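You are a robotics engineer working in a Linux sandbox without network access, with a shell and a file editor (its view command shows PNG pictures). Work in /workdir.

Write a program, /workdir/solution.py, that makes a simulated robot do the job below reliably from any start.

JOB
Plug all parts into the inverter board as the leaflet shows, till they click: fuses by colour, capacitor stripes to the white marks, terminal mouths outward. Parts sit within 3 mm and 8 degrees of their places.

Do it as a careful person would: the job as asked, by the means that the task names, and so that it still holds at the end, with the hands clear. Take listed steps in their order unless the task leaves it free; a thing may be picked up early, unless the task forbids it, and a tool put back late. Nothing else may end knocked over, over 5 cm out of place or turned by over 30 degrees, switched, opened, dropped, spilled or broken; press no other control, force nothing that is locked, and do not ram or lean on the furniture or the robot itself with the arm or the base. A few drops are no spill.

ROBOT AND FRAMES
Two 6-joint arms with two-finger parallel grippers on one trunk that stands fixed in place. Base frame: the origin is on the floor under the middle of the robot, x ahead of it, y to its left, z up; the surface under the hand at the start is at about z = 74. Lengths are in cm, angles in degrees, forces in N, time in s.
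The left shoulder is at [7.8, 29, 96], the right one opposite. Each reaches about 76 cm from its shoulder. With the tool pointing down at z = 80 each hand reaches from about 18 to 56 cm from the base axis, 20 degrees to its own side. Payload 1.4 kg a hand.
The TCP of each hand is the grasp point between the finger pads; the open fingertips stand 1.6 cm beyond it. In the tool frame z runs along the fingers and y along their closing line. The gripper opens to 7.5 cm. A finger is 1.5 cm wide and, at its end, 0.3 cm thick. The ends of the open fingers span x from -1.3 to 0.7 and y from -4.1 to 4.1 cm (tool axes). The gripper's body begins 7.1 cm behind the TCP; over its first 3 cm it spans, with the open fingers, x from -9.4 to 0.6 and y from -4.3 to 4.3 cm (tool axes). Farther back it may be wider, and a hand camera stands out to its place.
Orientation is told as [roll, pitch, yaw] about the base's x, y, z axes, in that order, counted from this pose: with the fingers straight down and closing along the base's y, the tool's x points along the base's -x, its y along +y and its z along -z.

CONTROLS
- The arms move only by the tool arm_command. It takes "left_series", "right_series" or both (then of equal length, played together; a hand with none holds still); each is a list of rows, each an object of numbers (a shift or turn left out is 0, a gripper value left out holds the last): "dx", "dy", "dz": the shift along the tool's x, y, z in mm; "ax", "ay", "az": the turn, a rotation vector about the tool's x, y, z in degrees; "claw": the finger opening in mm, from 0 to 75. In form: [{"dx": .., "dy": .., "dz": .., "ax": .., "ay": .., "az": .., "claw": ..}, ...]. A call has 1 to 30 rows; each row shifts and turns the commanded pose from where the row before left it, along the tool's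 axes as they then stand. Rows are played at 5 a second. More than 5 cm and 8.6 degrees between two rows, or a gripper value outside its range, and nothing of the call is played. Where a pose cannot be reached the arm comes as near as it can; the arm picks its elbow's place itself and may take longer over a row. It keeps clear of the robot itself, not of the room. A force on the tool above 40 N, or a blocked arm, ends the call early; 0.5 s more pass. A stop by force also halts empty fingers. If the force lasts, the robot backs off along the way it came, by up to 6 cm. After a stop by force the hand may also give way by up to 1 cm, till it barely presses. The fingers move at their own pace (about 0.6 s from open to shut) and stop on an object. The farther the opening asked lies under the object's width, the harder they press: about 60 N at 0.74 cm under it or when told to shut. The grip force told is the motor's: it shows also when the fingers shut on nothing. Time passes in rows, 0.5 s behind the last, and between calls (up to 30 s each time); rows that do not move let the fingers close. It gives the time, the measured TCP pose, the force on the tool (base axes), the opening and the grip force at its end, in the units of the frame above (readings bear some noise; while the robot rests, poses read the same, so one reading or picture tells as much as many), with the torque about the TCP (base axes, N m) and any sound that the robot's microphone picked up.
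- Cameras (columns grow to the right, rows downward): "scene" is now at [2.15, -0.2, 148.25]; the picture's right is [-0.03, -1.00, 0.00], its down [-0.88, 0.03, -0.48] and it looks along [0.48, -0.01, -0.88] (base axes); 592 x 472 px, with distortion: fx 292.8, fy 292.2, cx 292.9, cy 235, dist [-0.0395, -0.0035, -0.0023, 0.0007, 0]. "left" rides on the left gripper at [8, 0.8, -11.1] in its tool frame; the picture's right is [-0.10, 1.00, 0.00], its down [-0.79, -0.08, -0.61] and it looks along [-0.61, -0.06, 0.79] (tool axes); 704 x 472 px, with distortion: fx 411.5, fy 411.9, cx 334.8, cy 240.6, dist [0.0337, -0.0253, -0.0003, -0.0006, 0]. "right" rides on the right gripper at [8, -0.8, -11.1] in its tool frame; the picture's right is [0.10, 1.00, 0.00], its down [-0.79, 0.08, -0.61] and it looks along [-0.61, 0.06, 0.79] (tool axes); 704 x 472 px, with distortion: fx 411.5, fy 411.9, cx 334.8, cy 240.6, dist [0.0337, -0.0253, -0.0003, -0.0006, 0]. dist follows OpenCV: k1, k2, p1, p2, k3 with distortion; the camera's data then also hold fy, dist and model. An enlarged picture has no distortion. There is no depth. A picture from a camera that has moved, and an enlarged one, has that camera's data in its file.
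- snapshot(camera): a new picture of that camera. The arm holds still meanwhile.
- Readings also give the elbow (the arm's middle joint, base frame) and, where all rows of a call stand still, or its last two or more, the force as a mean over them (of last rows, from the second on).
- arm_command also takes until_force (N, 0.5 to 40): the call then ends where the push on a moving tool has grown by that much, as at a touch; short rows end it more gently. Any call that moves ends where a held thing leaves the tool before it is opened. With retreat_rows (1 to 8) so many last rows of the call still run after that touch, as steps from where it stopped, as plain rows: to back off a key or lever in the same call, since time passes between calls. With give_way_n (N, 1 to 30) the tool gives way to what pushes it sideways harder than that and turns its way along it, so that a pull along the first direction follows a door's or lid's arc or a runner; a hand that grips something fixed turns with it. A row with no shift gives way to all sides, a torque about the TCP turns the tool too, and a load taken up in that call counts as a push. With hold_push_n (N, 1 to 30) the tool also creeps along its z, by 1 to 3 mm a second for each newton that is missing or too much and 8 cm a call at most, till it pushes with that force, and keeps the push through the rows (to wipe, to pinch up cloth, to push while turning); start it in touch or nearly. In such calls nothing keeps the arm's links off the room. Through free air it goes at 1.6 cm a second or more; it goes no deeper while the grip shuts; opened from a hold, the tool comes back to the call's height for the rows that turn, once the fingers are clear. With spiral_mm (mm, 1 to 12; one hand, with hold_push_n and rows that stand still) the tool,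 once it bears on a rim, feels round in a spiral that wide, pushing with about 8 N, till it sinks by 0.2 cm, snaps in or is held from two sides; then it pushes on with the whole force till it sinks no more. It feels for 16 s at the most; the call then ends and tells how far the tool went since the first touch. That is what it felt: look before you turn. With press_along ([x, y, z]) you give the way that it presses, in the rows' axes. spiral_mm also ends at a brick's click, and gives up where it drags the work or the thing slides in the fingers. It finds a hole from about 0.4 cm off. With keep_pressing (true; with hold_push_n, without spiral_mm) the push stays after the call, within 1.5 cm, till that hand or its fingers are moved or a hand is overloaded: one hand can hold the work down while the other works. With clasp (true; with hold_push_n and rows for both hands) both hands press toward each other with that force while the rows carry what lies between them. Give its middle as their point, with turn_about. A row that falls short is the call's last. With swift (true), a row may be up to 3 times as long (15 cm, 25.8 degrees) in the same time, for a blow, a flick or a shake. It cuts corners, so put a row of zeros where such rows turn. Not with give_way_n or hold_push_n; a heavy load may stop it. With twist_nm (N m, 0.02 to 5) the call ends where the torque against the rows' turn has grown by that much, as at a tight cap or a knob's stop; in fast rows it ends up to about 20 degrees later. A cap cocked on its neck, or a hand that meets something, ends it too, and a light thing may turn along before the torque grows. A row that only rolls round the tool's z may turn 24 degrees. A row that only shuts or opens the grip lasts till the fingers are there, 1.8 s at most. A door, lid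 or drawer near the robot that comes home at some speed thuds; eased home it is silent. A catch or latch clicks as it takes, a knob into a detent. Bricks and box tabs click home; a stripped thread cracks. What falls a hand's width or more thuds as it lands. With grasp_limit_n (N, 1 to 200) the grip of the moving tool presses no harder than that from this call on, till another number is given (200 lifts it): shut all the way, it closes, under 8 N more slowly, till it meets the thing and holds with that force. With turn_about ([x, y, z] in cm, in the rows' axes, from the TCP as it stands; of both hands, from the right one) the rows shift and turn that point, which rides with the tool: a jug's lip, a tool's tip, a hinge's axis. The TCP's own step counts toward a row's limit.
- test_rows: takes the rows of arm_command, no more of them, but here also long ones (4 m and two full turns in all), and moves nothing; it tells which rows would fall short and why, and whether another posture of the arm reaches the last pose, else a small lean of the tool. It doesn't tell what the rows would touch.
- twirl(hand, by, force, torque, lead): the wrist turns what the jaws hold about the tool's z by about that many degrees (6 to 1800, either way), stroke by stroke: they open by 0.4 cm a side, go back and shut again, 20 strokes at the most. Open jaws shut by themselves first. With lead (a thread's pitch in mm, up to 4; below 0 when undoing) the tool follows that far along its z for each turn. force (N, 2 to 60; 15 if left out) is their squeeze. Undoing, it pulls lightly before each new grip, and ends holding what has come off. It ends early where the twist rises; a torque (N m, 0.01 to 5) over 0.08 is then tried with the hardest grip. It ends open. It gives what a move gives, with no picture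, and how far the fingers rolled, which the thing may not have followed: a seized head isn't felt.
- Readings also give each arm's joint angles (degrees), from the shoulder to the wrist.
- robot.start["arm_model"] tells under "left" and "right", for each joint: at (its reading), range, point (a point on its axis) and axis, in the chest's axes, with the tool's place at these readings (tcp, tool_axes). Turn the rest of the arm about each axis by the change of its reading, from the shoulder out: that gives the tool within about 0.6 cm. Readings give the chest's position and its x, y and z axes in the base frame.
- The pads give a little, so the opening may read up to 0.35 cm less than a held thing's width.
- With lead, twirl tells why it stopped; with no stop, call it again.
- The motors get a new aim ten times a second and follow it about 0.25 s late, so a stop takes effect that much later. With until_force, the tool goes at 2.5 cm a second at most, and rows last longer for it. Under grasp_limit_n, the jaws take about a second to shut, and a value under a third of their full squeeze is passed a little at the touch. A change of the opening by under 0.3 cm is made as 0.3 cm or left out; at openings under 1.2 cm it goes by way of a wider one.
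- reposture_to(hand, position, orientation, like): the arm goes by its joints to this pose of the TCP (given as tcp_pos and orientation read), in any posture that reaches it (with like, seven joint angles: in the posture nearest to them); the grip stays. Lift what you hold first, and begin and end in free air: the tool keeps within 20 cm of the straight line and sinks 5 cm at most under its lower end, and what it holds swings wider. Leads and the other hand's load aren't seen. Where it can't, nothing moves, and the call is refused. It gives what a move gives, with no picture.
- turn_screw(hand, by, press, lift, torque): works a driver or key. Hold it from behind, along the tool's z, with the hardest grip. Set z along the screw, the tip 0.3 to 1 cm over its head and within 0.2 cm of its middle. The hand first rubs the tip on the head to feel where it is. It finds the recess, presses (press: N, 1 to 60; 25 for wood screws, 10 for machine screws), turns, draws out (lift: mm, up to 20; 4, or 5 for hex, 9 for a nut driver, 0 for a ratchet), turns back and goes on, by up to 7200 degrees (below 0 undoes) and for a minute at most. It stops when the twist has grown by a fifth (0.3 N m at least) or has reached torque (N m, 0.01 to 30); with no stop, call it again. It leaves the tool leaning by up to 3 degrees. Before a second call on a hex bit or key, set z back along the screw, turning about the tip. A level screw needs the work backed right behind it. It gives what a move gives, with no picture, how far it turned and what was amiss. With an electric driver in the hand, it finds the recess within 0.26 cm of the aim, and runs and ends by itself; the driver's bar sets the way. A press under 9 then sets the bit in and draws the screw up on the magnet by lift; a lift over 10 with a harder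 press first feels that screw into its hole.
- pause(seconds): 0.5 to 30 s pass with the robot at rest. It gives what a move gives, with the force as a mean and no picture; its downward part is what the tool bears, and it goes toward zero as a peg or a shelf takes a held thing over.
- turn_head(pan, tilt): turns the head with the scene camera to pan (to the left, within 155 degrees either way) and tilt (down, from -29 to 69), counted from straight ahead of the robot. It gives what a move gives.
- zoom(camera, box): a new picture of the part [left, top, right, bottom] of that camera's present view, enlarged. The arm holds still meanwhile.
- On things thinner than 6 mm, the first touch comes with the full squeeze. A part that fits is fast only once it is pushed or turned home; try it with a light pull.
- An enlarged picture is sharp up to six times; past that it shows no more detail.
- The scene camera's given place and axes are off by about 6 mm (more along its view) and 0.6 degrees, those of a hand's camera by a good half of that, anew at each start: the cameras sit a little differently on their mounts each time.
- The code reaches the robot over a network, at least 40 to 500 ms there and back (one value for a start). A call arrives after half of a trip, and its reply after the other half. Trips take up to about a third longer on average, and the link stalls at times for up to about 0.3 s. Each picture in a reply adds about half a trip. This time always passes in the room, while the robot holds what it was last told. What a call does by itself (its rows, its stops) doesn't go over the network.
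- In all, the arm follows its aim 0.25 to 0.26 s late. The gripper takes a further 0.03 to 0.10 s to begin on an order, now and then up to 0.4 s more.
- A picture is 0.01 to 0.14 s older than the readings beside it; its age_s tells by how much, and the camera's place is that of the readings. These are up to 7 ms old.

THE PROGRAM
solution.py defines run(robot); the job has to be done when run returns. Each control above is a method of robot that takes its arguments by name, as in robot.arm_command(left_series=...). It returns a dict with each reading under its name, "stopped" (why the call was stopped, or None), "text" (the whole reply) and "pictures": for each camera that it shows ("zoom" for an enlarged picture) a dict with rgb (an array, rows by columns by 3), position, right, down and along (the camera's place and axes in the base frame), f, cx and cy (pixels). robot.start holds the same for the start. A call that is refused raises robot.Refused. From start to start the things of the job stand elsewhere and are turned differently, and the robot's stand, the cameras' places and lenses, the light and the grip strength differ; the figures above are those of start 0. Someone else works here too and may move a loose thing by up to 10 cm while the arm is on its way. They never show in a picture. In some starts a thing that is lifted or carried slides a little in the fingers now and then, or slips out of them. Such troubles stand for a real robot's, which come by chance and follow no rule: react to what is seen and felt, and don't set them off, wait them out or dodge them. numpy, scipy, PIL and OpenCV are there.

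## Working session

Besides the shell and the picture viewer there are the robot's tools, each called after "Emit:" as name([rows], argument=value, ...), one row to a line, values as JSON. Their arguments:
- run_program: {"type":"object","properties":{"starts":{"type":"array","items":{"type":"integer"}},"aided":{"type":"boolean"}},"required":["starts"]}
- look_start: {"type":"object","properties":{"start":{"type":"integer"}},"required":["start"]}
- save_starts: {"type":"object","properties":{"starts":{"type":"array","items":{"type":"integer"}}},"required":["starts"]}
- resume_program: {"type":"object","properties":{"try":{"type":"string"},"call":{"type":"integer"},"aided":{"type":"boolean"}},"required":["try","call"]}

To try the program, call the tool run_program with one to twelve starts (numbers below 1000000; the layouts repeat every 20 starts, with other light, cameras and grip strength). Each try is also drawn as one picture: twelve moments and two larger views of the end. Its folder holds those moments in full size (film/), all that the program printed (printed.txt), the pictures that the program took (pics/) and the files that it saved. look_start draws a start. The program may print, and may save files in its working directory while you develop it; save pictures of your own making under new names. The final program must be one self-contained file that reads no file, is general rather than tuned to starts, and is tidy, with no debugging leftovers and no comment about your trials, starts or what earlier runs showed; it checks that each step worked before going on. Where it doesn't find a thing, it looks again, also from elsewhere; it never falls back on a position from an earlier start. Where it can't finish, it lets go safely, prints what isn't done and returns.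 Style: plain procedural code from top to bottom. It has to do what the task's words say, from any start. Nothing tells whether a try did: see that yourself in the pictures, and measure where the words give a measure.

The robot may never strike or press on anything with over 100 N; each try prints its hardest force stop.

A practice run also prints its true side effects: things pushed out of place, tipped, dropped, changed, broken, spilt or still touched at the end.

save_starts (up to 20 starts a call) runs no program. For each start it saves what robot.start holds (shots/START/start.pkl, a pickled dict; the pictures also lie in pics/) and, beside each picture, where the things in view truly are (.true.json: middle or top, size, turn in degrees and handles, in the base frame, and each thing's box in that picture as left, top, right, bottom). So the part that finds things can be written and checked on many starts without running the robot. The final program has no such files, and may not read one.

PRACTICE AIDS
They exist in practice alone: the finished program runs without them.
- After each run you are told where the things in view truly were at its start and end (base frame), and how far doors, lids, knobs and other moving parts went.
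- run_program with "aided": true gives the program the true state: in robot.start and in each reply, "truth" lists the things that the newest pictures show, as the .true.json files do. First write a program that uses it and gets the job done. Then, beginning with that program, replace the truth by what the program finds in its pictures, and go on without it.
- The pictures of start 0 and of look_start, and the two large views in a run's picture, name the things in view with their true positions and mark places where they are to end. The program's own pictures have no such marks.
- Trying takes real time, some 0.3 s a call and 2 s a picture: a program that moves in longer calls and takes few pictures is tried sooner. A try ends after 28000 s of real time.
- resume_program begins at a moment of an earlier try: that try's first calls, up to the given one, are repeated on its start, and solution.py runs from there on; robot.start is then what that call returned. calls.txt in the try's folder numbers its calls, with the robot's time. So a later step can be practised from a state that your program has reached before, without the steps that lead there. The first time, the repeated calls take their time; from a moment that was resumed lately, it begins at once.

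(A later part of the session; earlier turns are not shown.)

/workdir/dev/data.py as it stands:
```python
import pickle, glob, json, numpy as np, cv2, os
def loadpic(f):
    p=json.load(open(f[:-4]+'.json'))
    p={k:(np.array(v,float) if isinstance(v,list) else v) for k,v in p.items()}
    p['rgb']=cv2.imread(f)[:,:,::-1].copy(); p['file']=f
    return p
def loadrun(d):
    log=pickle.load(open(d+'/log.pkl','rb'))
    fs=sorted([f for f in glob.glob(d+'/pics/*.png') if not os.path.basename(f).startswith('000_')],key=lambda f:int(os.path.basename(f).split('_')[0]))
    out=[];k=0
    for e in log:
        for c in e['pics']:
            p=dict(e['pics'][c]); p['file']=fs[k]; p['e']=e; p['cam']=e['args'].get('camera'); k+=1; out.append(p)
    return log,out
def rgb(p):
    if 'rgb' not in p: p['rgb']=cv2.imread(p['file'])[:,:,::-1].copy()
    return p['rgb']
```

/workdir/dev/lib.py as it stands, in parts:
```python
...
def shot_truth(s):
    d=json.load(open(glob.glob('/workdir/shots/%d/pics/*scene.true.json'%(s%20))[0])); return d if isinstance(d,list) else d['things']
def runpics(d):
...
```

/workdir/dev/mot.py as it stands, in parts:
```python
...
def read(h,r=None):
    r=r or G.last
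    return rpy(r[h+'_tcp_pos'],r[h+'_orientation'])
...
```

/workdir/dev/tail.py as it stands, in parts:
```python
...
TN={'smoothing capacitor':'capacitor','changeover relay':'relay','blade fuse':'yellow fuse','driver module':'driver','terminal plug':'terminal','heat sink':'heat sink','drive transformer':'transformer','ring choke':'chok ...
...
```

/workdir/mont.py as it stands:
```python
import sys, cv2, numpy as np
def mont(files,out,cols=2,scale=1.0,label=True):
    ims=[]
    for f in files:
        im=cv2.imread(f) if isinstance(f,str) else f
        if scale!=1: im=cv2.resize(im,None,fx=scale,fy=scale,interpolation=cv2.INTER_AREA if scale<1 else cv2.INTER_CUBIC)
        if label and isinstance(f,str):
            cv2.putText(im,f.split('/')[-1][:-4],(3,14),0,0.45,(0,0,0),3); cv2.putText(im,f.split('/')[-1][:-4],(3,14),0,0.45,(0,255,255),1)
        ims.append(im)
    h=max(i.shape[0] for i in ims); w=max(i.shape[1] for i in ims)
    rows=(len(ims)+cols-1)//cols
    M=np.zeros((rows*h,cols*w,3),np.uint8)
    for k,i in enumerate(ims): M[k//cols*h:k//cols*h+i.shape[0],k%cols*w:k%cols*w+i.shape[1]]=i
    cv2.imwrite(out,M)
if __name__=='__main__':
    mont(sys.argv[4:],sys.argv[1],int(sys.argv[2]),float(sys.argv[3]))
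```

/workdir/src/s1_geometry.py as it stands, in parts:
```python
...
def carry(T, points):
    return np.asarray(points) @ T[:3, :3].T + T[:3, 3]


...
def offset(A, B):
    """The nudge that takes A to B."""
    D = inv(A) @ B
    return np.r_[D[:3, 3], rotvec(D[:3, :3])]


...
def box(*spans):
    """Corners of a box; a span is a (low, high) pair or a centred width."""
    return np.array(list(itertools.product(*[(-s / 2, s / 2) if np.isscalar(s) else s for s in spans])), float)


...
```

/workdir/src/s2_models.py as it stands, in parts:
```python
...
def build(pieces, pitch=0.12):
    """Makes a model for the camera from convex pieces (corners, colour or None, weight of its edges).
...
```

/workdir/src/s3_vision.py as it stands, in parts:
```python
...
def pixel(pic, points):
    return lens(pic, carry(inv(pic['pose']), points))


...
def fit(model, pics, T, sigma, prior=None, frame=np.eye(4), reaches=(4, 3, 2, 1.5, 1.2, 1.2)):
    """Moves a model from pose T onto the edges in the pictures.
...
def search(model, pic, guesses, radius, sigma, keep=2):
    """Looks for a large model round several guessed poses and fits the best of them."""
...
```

View /workdir/start0/pics/000_scene.png

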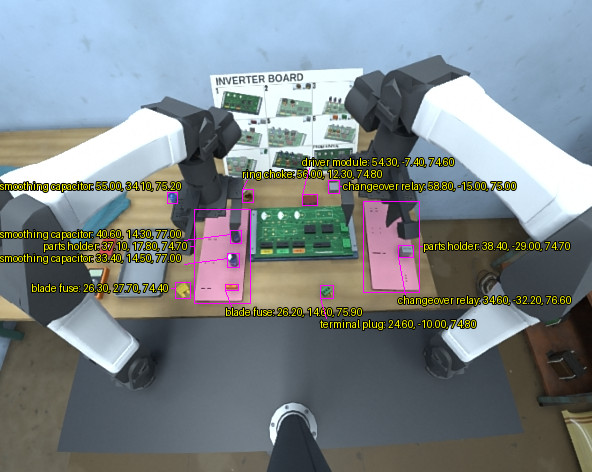

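```bash
cd /workdir; ls; ls runs runs/013 runs/012/* | head -60; cat tmp/p1.py; cat tmp/d2.py | head -60
```

```text
build.py
dev
mont.py
pics
runs
shots
solution.py
src
start0
tmp
runs:
002_start1
003_start0
004_start0
004_start20
004_start40
004_start60
005_start0
005_start11
005_start13
005_start14
005_start3
005_start4
005_start6
005_start7
005_start8
005_start9
006_start0
006_start4
007_start0
007_start1
007_start2
007_start20
008_start0
008_start1
009_start0
009_start1
010_start0
010_start2
011_start0
011_start2
011_start3
012_start1
013_start1
exec(open('/workdir/dev/lib.py').read())
import time
D=pickle.load(open('tmp/surv.pkl','rb'))
def alltruth(s):
    t=shot_truth(s); return t
def mock(s):
    t=shot_truth(s); H=[q for q in t if q['name']=='parts holder']
    S.correction={h:CORRECTION_MEAN.copy() for h in HANDS}
    pj=json.load(open(glob.glob('/workdir/shots/%d/pics/*scene.json'%s)[0])); p=loadpic(glob.glob('/workdir/shots/%d/pics/*scene.png'%s)[0]); p['pose']=given_pose(p); p['hiders']=[]
    r,g,b=np.moveaxis(p['rgb'].astype(float),-1,0); green=cv2.morphologyEx(((g>1.35*r)&(g>1.1*b)).astype(np.uint8),cv2.MORPH_CLOSE,np.ones((5,5)))
    _,_,st,mid=cv2.connectedComponentsWithStats(green); c=ground(p,mid[1+st[1:,4].argmax()],BOARD_Z)
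    cand=[pose([x,y,BOARD_Z],rot([0,0,-90])) for x in(37.5,42.5,47.5) for y in(-9.5,-4.5,.5,5.5)]
    S.board=max(cand,key=lambda T:edge_scores(BOARD,p,T,shift_grid(5,1),1).max()-norm(T[:3,3]-c)*.005)
    S.fixtures = [block(np.eye(4), (0, 200), 400, (0, TABLE_Z), name='bench'), STAND, block(S.board, 30.4, 17.8, (-2.2, -0.9), name='base'), block(S.board, 27, 16, (-2.2, 0), name='board')]
    S.fixtures += [block(S.board @ pose([x, 0, 0]), 1.5, 14, (-1, 0.3), name='clamp') for x in (-13.95, 13.95)]
    S.fixtures += [block(S.board @ pose([x, y, 0]), *SOCKETS[name.split()[-1]], (0, z), name='socket') for name, (x, y, z) in itertools.chain(*STEPS) if z]
    for q in H: S.fixtures.append(block(pose(q['centre'],rot([0,0,q['yaw']])),12.4,28,1.4,name='holder'))
    bx,by=S.board[:2,3]
    S.fixtures.append(block(pose([bx+22,by,74])@turn(y=10),(0,14),36,(0,29),name='leaflet'))
    S.fixtures.append(block(pose([bx-8,by+43.5,74]),20,12,(0,2.4),name='thing'))
    S.bench=covered(box((bx-21,90),(-41,70),(0,)))
    S.parts=[SimpleNamespace(name=n,kind=KINDS[n],pose=T,hand=None,hold=None,seated=False,misses=[],laid=0) for n,T in named(t)]
if __name__=='__main__':
  for s in map(int,sys.argv[1:]):
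    mock(s); out=[]; t0=time.time()
    for name,slot in itertools.chain(*STEPS):
        target=S.board@pose(slot); ps=[p for p in S.parts if p.name==name and not p.seated]
        if not ps: continue
        (c,take),p=min(((plan_fetch(p,target),p) for p in ps),key=lambda x:x[0][0]); txt=name[:4]+':'
        for n in range(3):
            if take is None: txt+='FAIL@%s'%p.pose[:2,3].round(); break
            _,h,G,w=take; seats=all_seatings(p,target); one=SimpleNamespace(pose=G[None],width=np.array([w]),cost=np.zeros(1),aside=np.zeros(1))
            if seatings(p,target,h,one,1): txt+='%sD%.0f/%d'%(h[0],c,lean(target@G)); break
            r=handover(p,[(0,h,G,w)],seats[OTHER[h]],40)
            if r[1] and r[0]<c+1 and np.abs(G[:2,1]).sum()<1.42 and abs(G[2,1])<.01: txt+='%sH%.0f/%d'%(h[0],c,lean(target@r[2][2])); break
            txt+='%sP%.0f>'%(h[0],c); p.hand=h; p.hold=inv(G)
            try: p.pose=plan_laying(p,target,w)
            except Trouble: txt+='NOLAY'; break
            p.hand=None; p.laid+=1; c,take=plan_fetch(p,target)
        out.append(txt); p.pose=target; p.seated=True; p.hand=None
    print(s,S.board[:2,3],'%.0fs'%(time.time()-t0),' '.join(out),flush=True)
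exec(open('/workdir/dev/lib.py').read())
import time
D=pickle.load(open('tmp/surv.pkl','rb')); ims=[]
for s,d in D.items():
    if str(s) not in sys.argv[1:]: continue
    S.board=d['board']; S.balance={}; S.lens={'scene':d['whole']}; S.parts=[]; t=time.time()
    balance([d['whole']]); map_fixtures(d['tiles']); P=spots(d['tiles']); out=[]
    for p in d['tiles']: p['hiders']=[planes(carry(T,box(*(2*h-.1)))) for T,h,n in S.fixtures if n in('holder','board','base','stand')]
    hit=set()
    for pt in P:
        pic=max(d['tiles'],key=lambda p:-abs((pixel(p,pt)-[296,236])/[296,236]).max())
        R=sorted([(*locate(KINDS[n],pic,pt,1.8),n) for n in likely_kinds(pic,pt)],key=lambda r:-r[0])
        n,_,T,_=min(d['parts'],key=lambda x:norm((middle(KINDS[x[0]],x[2])-pt)[:2])); true=norm((middle(KINDS[n],T)-pt)[:2])<2.8
        if R and true and R[0][2]==n:
            e=offset(T,R[0][1]); ang=norm(e[3:]); hit.add(id(T))
            out.append('%s %.2f/%.2f'%(n[:4],R[0][0],R[1][0] if len(R)>1 else 0)+(' ERR %s'%e.round(1) if norm(e[:3])>.4 or ang>10 else ''))
        elif R: out.append('**%s@%s %s %.2f'%(n if true else 'none',pt[:2].round(),R[0][2],R[0][0]))
    print(s,len(P),'%.0fs'%(time.time()-t),'; '.join(out),'MISSED',[x[0] for x in d['parts'] if id(x[2]) not in hit])
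    for p in d["tiles"]: [p.pop(k) for k in list(p) if k in("like","bare","log") or type(k)!=str]ls: cannot access 'runs/013': No such file or directory
ls: cannot access 'runs/012/*': No such file or directory
```

```bash
cd /workdir; export OMP_NUM_THREADS=1; cat > tmp/q1.py <<'E'
exec(open('/workdir/dev/lib.py').read())
for s in range(20):
    t=shot_truth(s); H=[q for q in t if q['name']=='parts holder']
    print(s,[round(h['yaw']) for h in H],' '.join('%s:%d'%(TN[q['name']][:4],round(q['yaw'])) for q in t if q['name'] in TN and q['tilt']<5 and TN[q['name']] in('driver','terminal','capacitor')), '| drv',[(np.round(q['centre']),round(q['yaw']),round(q['tilt'])) for q in t if 'driver' in q['name']])
E
python3 tmp/q1.py; grep -n "driver" runs/011*/out.txt | head; ls runs/011_start0 | head -80 | tr '\n' ' '
```

```text
0 [-91, -94] capa:-91 capa:-91 term:-94 | drv [(array([54., -7., 75.]), -89, 90)]
1 [-92, -90] capa:-92 capa:-92 term:-90 term:-90 | drv [(array([27., 16., 75.]), 36, 90)]
2 [-90, -93] capa:-90 capa:-90 term:-93 term:-93 | drv [(array([56., -6., 75.]), 87, 90)]
3 [-90, -85] capa:-90 capa:-90 driv:-85 term:-85 term:-85 | drv [(array([ 34., -21.,  76.]), -85, 0)]
4 [-94, -89] capa:-89 capa:-89 | drv [(array([21., -3., 75.]), -13, 90)]
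5 [-86, -90] capa:-86 capa:-86 term:-90 term:-90 | drv [(array([ 54., -19.,  75.]), 83, 90)]
6 [] capa:-89 capa:-89 term:-86 | drv [(array([37., -6., 75.]), -111, 101)]
7 [-90, -100] capa:-90 term:-100 term:-100 | drv [(array([ 58., -14.,  75.]), 81, 101)]
8 [-99, -90] capa:-90 term:-99 term:-99 | drv [(array([ 22., -16.,  75.]), 6, 90)]
9 [] capa:-90 capa:-90 term:-88 term:-88 | drv [(array([32., -4., 75.]), -105, 101)]
10 [-90, -98] capa:-90 capa:-90 driv:-98 term:-98 term:-98 | drv [(array([ 36., -21.,  76.]), -98, 0)]
11 [-99, -90] capa:-90 capa:-90 term:-99 | drv [(array([ 26., -16.,  75.]), -172, 90)]
12 [] capa:-88 capa:-88 term:-89 term:-89 | drv [(array([31.,  4., 75.]), 26, 90)]
13 [-88, -90] capa:-88 capa:-88 | drv [(array([ 54., -30.,  75.]), 162, 90)]
14 [] capa:-88 term:-90 | drv [(array([62., -2., 75.]), -102, 90)]
15 [] capa:-90 capa:-90 driv:-90 term:-90 term:-90 | drv [(array([ 37., -22.,  76.]), -90, 0)]
16 [-81, -90] capa:-81 capa:-81 term:-90 term:-90 | drv [(array([25., 11., 75.]), -35, 90)]
17 [-91, -86] capa:-91 capa:-91 capa:-91 term:-86 | drv [(array([ 31., -18.,  75.]), 107, 90)]
18 [-93, -93] capa:-93 capa:-93 term:-93 | drv [(array([ 55., -25.,  75.]), 130, 90)]
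19 [-89, -90] capa:-90 capa:-90 term:-89 term:-89 | drv [(array([32., -4., 75.]), 1, 90)]
runs/011_start3/out.txt:26:[81 229s] == right driver seen 0.47 [-0.36  1.    0.33  3.92  1.35 -0.12]
calls.txt film film.png o041_pick.jpg o047_hold.jpg o051_hold.jpg o054_hold.jpg o057_hold.jpg o064_pick.jpg o070_hold.jpg o074_hold.jpg o077_hold.jpg o080_hold.jpg o087_pick.jpg o093_hold.jpg o097_hold.jpg o100_hold.jpg o103_hold.jpg o110_pick.jpg o116_hold.jpg o120_hold.jpg o123_hold.jpg o126_hold.jpg out.txt p006.pkl p007.pkl p008.pkl p011.pkl p013.pkl p015.pkl p017.pkl p019.pkl p021.pkl p023.pkl p026.pkl p028.pkl p030.pkl p032.pkl p034.pkl p036.pkl p038.pkl p041.pkl p046.pkl p047.pkl p050.pkl p051.pkl p053.pkl p054.pkl p056.pkl p057.pkl p064.pkl p069.pkl p070.pkl p073.pkl p074.pkl p076.pkl p077.pkl p079.pkl p080.pkl p087.pkl p092.pkl p093.pkl p096.pkl p097.pkl p099.pkl p100.pkl p102.pkl p103.pkl p110.pkl p115.pkl p116.pkl p119.pkl p120.pkl p122.pkl p123.pkl p125.pkl p126.pkl pics printed.txt solution.py 
```

```bash
cd /workdir; export OMP_NUM_THREADS=1; sed -n 26,36p runs/011_start3/out.txt | cut -c1-220; ls runs/011_start3/o08* runs/011_start3/o09*; ls runs/011_start3/pics | tr '\n' ' ' | cut -c1-1500; ls runs/00[5-7]*/pics | grep -c zoom
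```

```text
[81 229s] == right driver seen 0.47 [-0.36  1.    0.33  3.92  1.35 -0.12]
[82 233s] at [ 0.04 -0.13  0.33 -0.11 -0.05  0.2 ]
[87 240s] look q 0.45 0.59 dhold [ 0.22 -0.03 -0.  ] board [ 0.07  0.06 -0.03] part [-0.1   0.45  3.27  0.67 -2.58 -0.48]
[88 244s] above [ 0.05  0.17  1.03  0.12  0.   -0.17] F [1.4 2.7 3.5]
[89 262s]   text: the right tool went since the first touch: [0.02, 0.0, -0.01]
[89 262s] spiral [ 0.05  0.19  0.93 -0.09 -0.04  0.08] F [0.3 2.3 9.2] None
[91 262s] look q 0.41 0.59 dhold [0.17 0.01 0.  ] board [-0.09 -0.   -0.08] part [ 0.37  0.27  0.99 -0.17 -2.52  0.31]
[92 280s]   text: the right tool went since the first touch: [0.02, 0.0, -0.01]
[92 280s] spiral [ 0.22  0.23  0.92 -0.15 -2.49  0.16] F [-0.5  2.6  8.9] None
[94 280s] look q 0.43 0.59 dhold [0.06 0.   0.05] board [-0.09 -0.01 -0.08] part [ 0.43  0.3   1.03 -0.01 -3.09  0.17]
[95 298s]   text: the right tool went since the first touch: [0.03, 0.0, -0.01]
runs/011_start3/o081_pick.jpg
runs/011_start3/o087_hold.jpg
runs/011_start3/o091_hold.jpg
runs/011_start3/o094_hold.jpg
runs/011_start3/o097_hold.jpg
000_left.json 000_left.png 000_right.json 000_right.png 000_scene.json 000_scene.png 007_scene.json 007_scene.png 008_zoom.json 008_zoom.png 009_scene.json 009_scene.png 010_scene.json 010_scene.png 013_left.json 013_left.png 016_left.json 016_left.png 018_left.json 018_left.png 021_left.json 021_left.png 023_left.json 023_left.png 026_left.json 026_left.png 028_left.json 028_left.png 033_right.json 033_right.png 036_right.json 036_right.png 038_right.json 038_right.png 041_right.json 041_right.png 044_right.json 044_right.png 046_right.json 046_right.png 049_right.json 049_right.png 054_zoom.json 054_zoom.png 060_left.json 060_left.png 061_zoom.json 061_zoom.png 066_left.json 066_left.png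 067_zoom.json 067_zoom.png 070_left.json 070_left.png 071_zoom.json 071_zoom.png 074_left.json 074_left.png 075_zoom.json 075_zoom.png 083_zoom.json 083_zoom.png 089_left.json 089_left.png 090_zoom.json 090_zoom.png 094_left.json 094_left.png 095_zoom.json 095_zoom.png 103_zoom.json 103_zoom.png 109_right.json 109_right.png 110_zoom.json 110_zoom.png 114_right.json 114_right.png 115_zoom.json 115_zoom.png 118_right.json 118_right.png 119_zoom.json 119_zoom.png 122_right.json 122_right.png 123_zoom.json 123_zoom.png 131_zoom.json 131_zoom.png 136_left.json 136_left.png 137_zoom.json 137_zoom.png 142_left.json 142_left.png 143_zoom.json 143_zoom.png 145_left.json 145_left.png 147_zoom.json 147_zoom.png 149_left.json 149_left.png 150_zoom.json 150_zoom.png 158_zoom.json 158_zoom.png 164_right.
594
```

```bash
cd /workdir; export OMP_NUM_THREADS=1; rm -f tmp/m.png; python3 mont.py tmp/m.png 2 1.0 runs/011_start3/o081_pick.jpg runs/011_start3/o087_hold.jpg runs/011_start3/pics/103_zoom.png runs/011_start3/pics/110_zoom.png; cat dev/partm.py | head -20 | cut -c1-200; ls tmp
```

```text
from vis import *
def pins(pts,L,r=.06,c=None): return [(rod([(r,0),(r,-L+.12),(.02,-L)],8)+[x,y,0],c,1) for x,y in pts]
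def capacitor(p):
    r,h,ch=p['r'],p['h'],p['ch']
    return [(rod([(r-ch,0),(r,ch),(r,h-ch),(r-ch,h)]),'blue',1),(rod([(p['rt'],h-.01),(p['rt'],h+.01)]),'dark',1),
      (np.vstack([rod([(p['rt'],h),(p['rt'],h+.02)],7,(180-p['sa']*100,180+p['sa']*100)),[[0,0,h],[0,0,h+.02]]]),'white',1),
      (rod([(r+.015,p['s0']),(r+.015,p['s1'])],4,(180-p['sw']*100,180+p['sw']*100)),'white',1)]+pins([(-p['px'],0),(p['px'],0)],p['pl'],p['pr'])
def relay(p):
    return [(box(p['bw'],p['bt'],(0,p['bh'])),'dark',1),(box(p['w'],p['t'],(p['bh'],p['h'])),'grey',1)]+[(box(p['pw'],.08,(-p['pl'],0))+[a*p['px'],b*p['py'],0],'gold',1) for a in(-1,1) for b in(-1,1)]
def fuse(p,c='yellow'):
    return [(box(p['w'],p['t'],(0,p['bh'])),c,1),(box(p['hw'],p['ht'],(p['bh'],p['h'])),c,1)]+[(box(p['pw'],.08,(-p['pl'],0))+[a*p['px'],0,0],'gold',1) for a in(-1,1)]
def driver(p):
    return [(box(p['w'],p['t'],(0,p['h'])),'red',1),(box((p['a0'],p['a1']),.12,(-p['pl'],0)),'gold',1),(box((p['b0'],p['b1']),.12,(-p['pl'],0)),'gold',1)]
def terminal(p):
    w,h=p['w'],p['h']
    return [(box(w,p['t'],(0,h)),'green',1),(box((p['s0'],p['s1']),p['sl'],(h-.01,h+.01)),'dark',1)]+[(box((w/2-.01,w/2+.01),p['mw'],(p['m0'],p['m1']))+[0,b*p['mp'],0],'dark',1) for b in(-1,0,1)]+[(ro
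def sink(p):
    w,f=p['w'],p['f']
    return [(box(w,p['t'],(0,p['bh'])),'grey',1)]+[(box(f,p['t'],(p['bh'],p['h']))+[(w-f)*(k/8-.5),0,0],'grey',1 if k in(0,8) else .5) for k in range(9)]+pins([(-p['px'],0),(p['px'],0)],p['pl'],p['pr'
def transformer(p):
a.txt
b.txt
b1.py
b2.py
b3.py
bpar.pkl
bviews.pkl
c1.py
c2.py
c3.py
c4.py
cal.pkl
d1.py
d2.py
d3.py
f1.py
fpar.pkl
h1.py
k0.py
k1.py
k2.py
k3.py
k4.py
k5.py
l1.py
m.png
m2.png
p1.py
p2.py
ppar.pkl
pviews.pkl
q1.py
sc0.png
sc12.png
sc16.png
sc4.png
sc8.png
surv.pkl
t1.py
v.py
```

View /workdir/tmp/m.png

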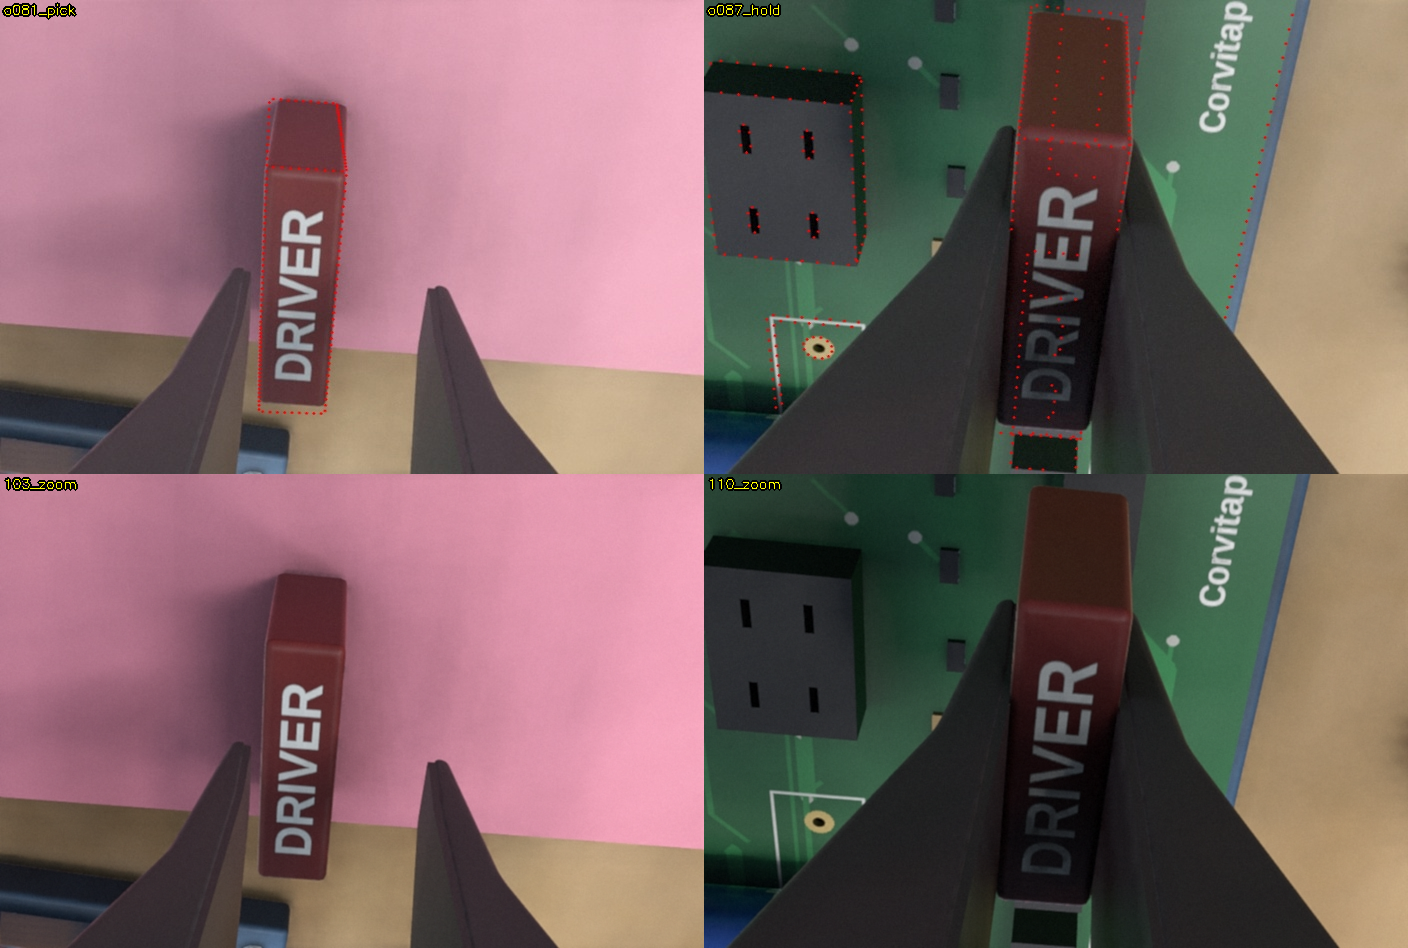

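```bash
cd /workdir; export OMP_NUM_THREADS=1; cat > tmp/q2.py <<'E'
exec(open('/workdir/dev/lib.py').read())
print({TN[q['name']]:q['size'] for q in shot_truth(3)+shot_truth(0) if q['name'] in TN})
def rounded(w,t,h,r): return np.vstack([box(w-2*r*a,t-2*r*b,(r*c,h-r*c)) for a,b,c in((0,1,1),(1,0,1),(1,1,0))])
P=runpics('runs/011_start3'); ims=[]
pk=[p for p in P if p['n']==81][0]; T0=[q[1] for q in pk['parts'] if q[0]=='driver'][0]
for w,t,h,r in((4.4,1.2,2.8,.09),(4.4,1.16,2.8,.06),(4.4,1.2,2.8,.12)):
  M=build([(rounded(w,t,h,r),'red',1)]); print(w,t,h,r)
  for n in(81,87,91,94):
    p=[p for p in P if p['n']==n][0]; p['rgb']=rgb(p['file']) ; p.pop('log',None)
    if n==81: T,_,q=search(M,p,[T0],70,[1,1,1,1,1,6]); print(q,offset(T0,T)); Tp=T
    else:
      d=[q for q in p['parts'] if q[0]=='driver'][0]; A=p['tools']['right'][0]
      if n==87: H=d[3]
      T,_,q=fit(M,[p],A@H,[.3,.3,.3,1.5,3,1.5],reaches=(12,9,7,5,4,3,2,1.5,1.5)); print(q,offset(A@H,T))
    if r==.09:
      g=np.stack(np.meshgrid(np.arange(-2.5,2.5,.005),np.arange(.7,-.7,-.005)),-1); uv=pixel(p,carry(T,np.dstack([g,np.full(g.shape[:2],2.8)]))).astype(np.float32)
      im=cv2.remap(p['rgb'][:,:,::-1],uv,None,cv2.INTER_CUBIC); im=(255*(im/255.)**.7).astype(np.uint8)
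      for x in range(0,1000,100): im[:12,x]=(0,255,255)
      im[140,:30]=(0,255,255)
      if n in(81,87): ims.append(im)
cv2.imwrite('tmp/m.png',np.vstack(ims))
E
python3 tmp/q2.py
```

```text
{'capacitor': [2.5, 2.5, 4.7], 'heat sink': [4.6, 2.4, 4.2], 'transformer': [3.6, 3.0, 3.7], 'choke': [3.4, 1.6, 4.2], 'relay': [2.8, 2.1, 4.1], 'yellow fuse': [2.9, 0.9, 3.3], 'driver': [4.4, 1.2, 3.5], 'terminal': [1.6, 2.4, 2.7]}
4.4 1.2 2.8 0.09Traceback (most recent call last):
  File "/workdir/tmp/q2.py", line 9, in <module>
    p=[p for p in P if p['n']==n][0]; p['rgb']=rgb(p['file']) ; p.pop('log',None)
                                               ~~~^^^^^^^^^^^
  File "/workdir/dev/data.py", line 16, in rgb
    if 'rgb' not in p: p['rgb']=cv2.imread(p['file'])[:,:,::-1].copy()
                                           ~^^^^^^^^
TypeError: string indices must be integers, not 'str'
```

View /workdir/tmp/m.png

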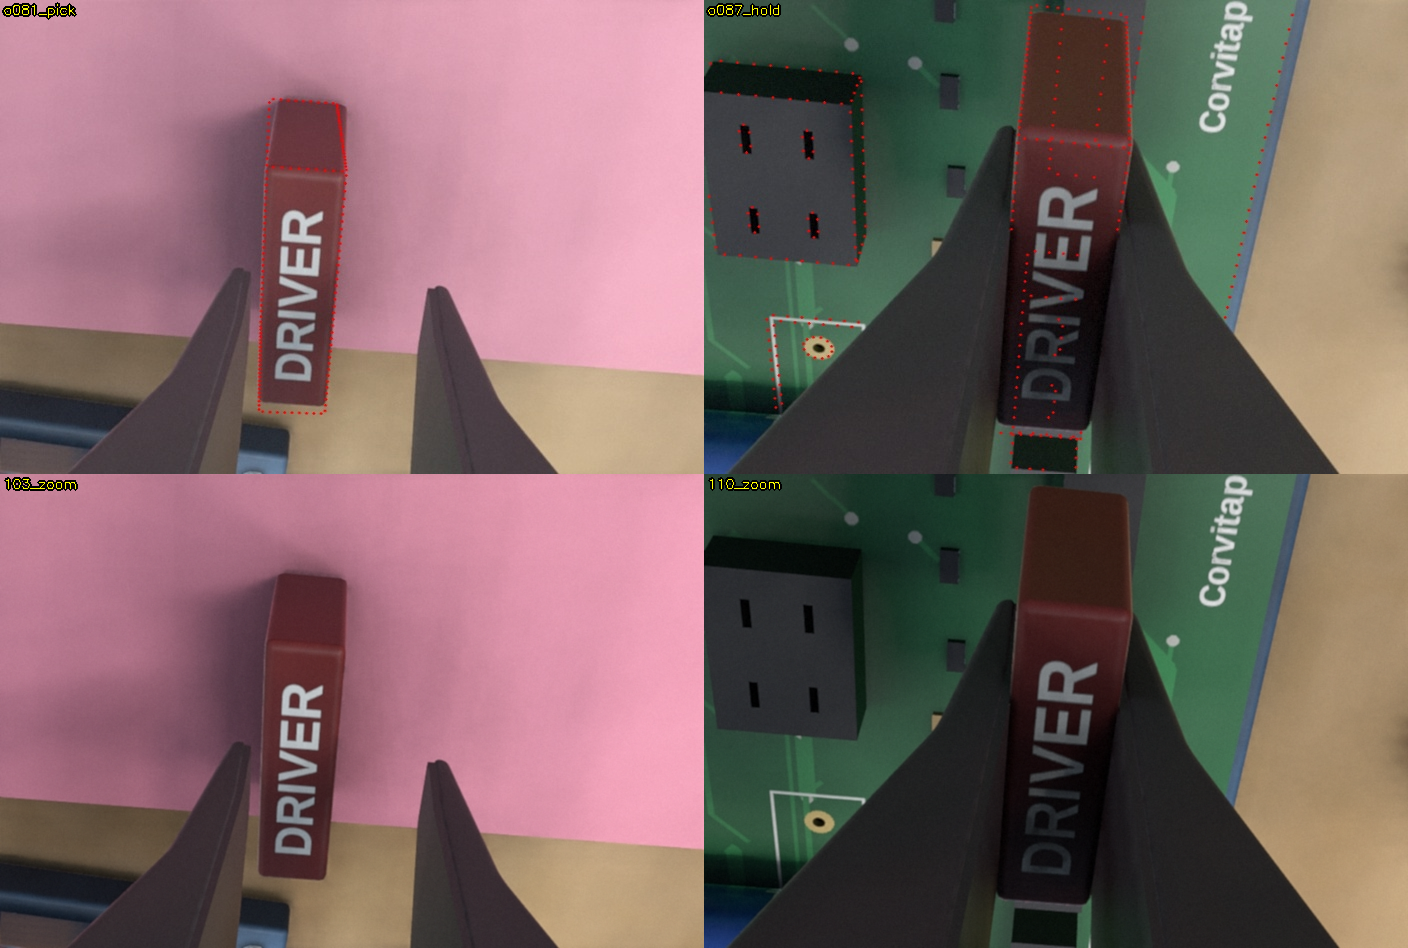

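```bash
cd /workdir; export OMP_NUM_THREADS=1; sed -i "s/p\['rgb'\]=rgb(p\['file'\]) ;/rgb(p);/" tmp/q2.py; rm -f tmp/m.png; python3 tmp/q2.py && ls tmp/m.png
```

```text
{'capacitor': [2.5, 2.5, 4.7], 'heat sink': [4.6, 2.4, 4.2], 'transformer': [3.6, 3.0, 3.7], 'choke': [3.4, 1.6, 4.2], 'relay': [2.8, 2.1, 4.1], 'yellow fuse': [2.9, 0.9, 3.3], 'driver': [4.4, 1.2, 3.5], 'terminal': [1.6, 2.4, 2.7]}
4.4 1.2 2.8 0.09
0.5415471263066035 [-0.68  0.94 -0.24  2.37  1.27  0.  ]
0.5336382392154276 [ 0.1  -0.05 -0.02 -0.46  0.5  -0.43]
0.5709889858964035 [ 0.11 -0.05 -0.17 -0.31 -1.57 -0.15]
0.6060799641114037 [ 0.1  -0.04 -0.13 -0.3  -1.45 -0.29]
4.4 1.16 2.8 0.06
0.534574842618943 [-0.34  0.92  0.16  2.12  1.12 -0.  ]
0.5327108808268111 [ 0.07 -0.05 -0.08 -0.1  -0.33 -0.32]
0.516747246428216 [ 0.12 -0.02 -0.   -0.3  -0.55 -0.34]
0.5206490954591665 [ 0.12 -0.02  0.   -0.29 -0.57 -0.31]
4.4 1.2 2.8 0.12
0.5130123426092273 [-0.52  0.95 -0.21  2.57  1.29  0.  ]
0.47366955600919336 [ 0.13 -0.02  0.04  0.16  1.13 -0.41]
0.6262067795525198 [ 0.13 -0.05 -0.12 -0.33 -1.65 -0.26]
0.6252724857297555 [ 0.13 -0.05 -0.12 -0.31 -1.67 -0.23]
tmp/m.png
```

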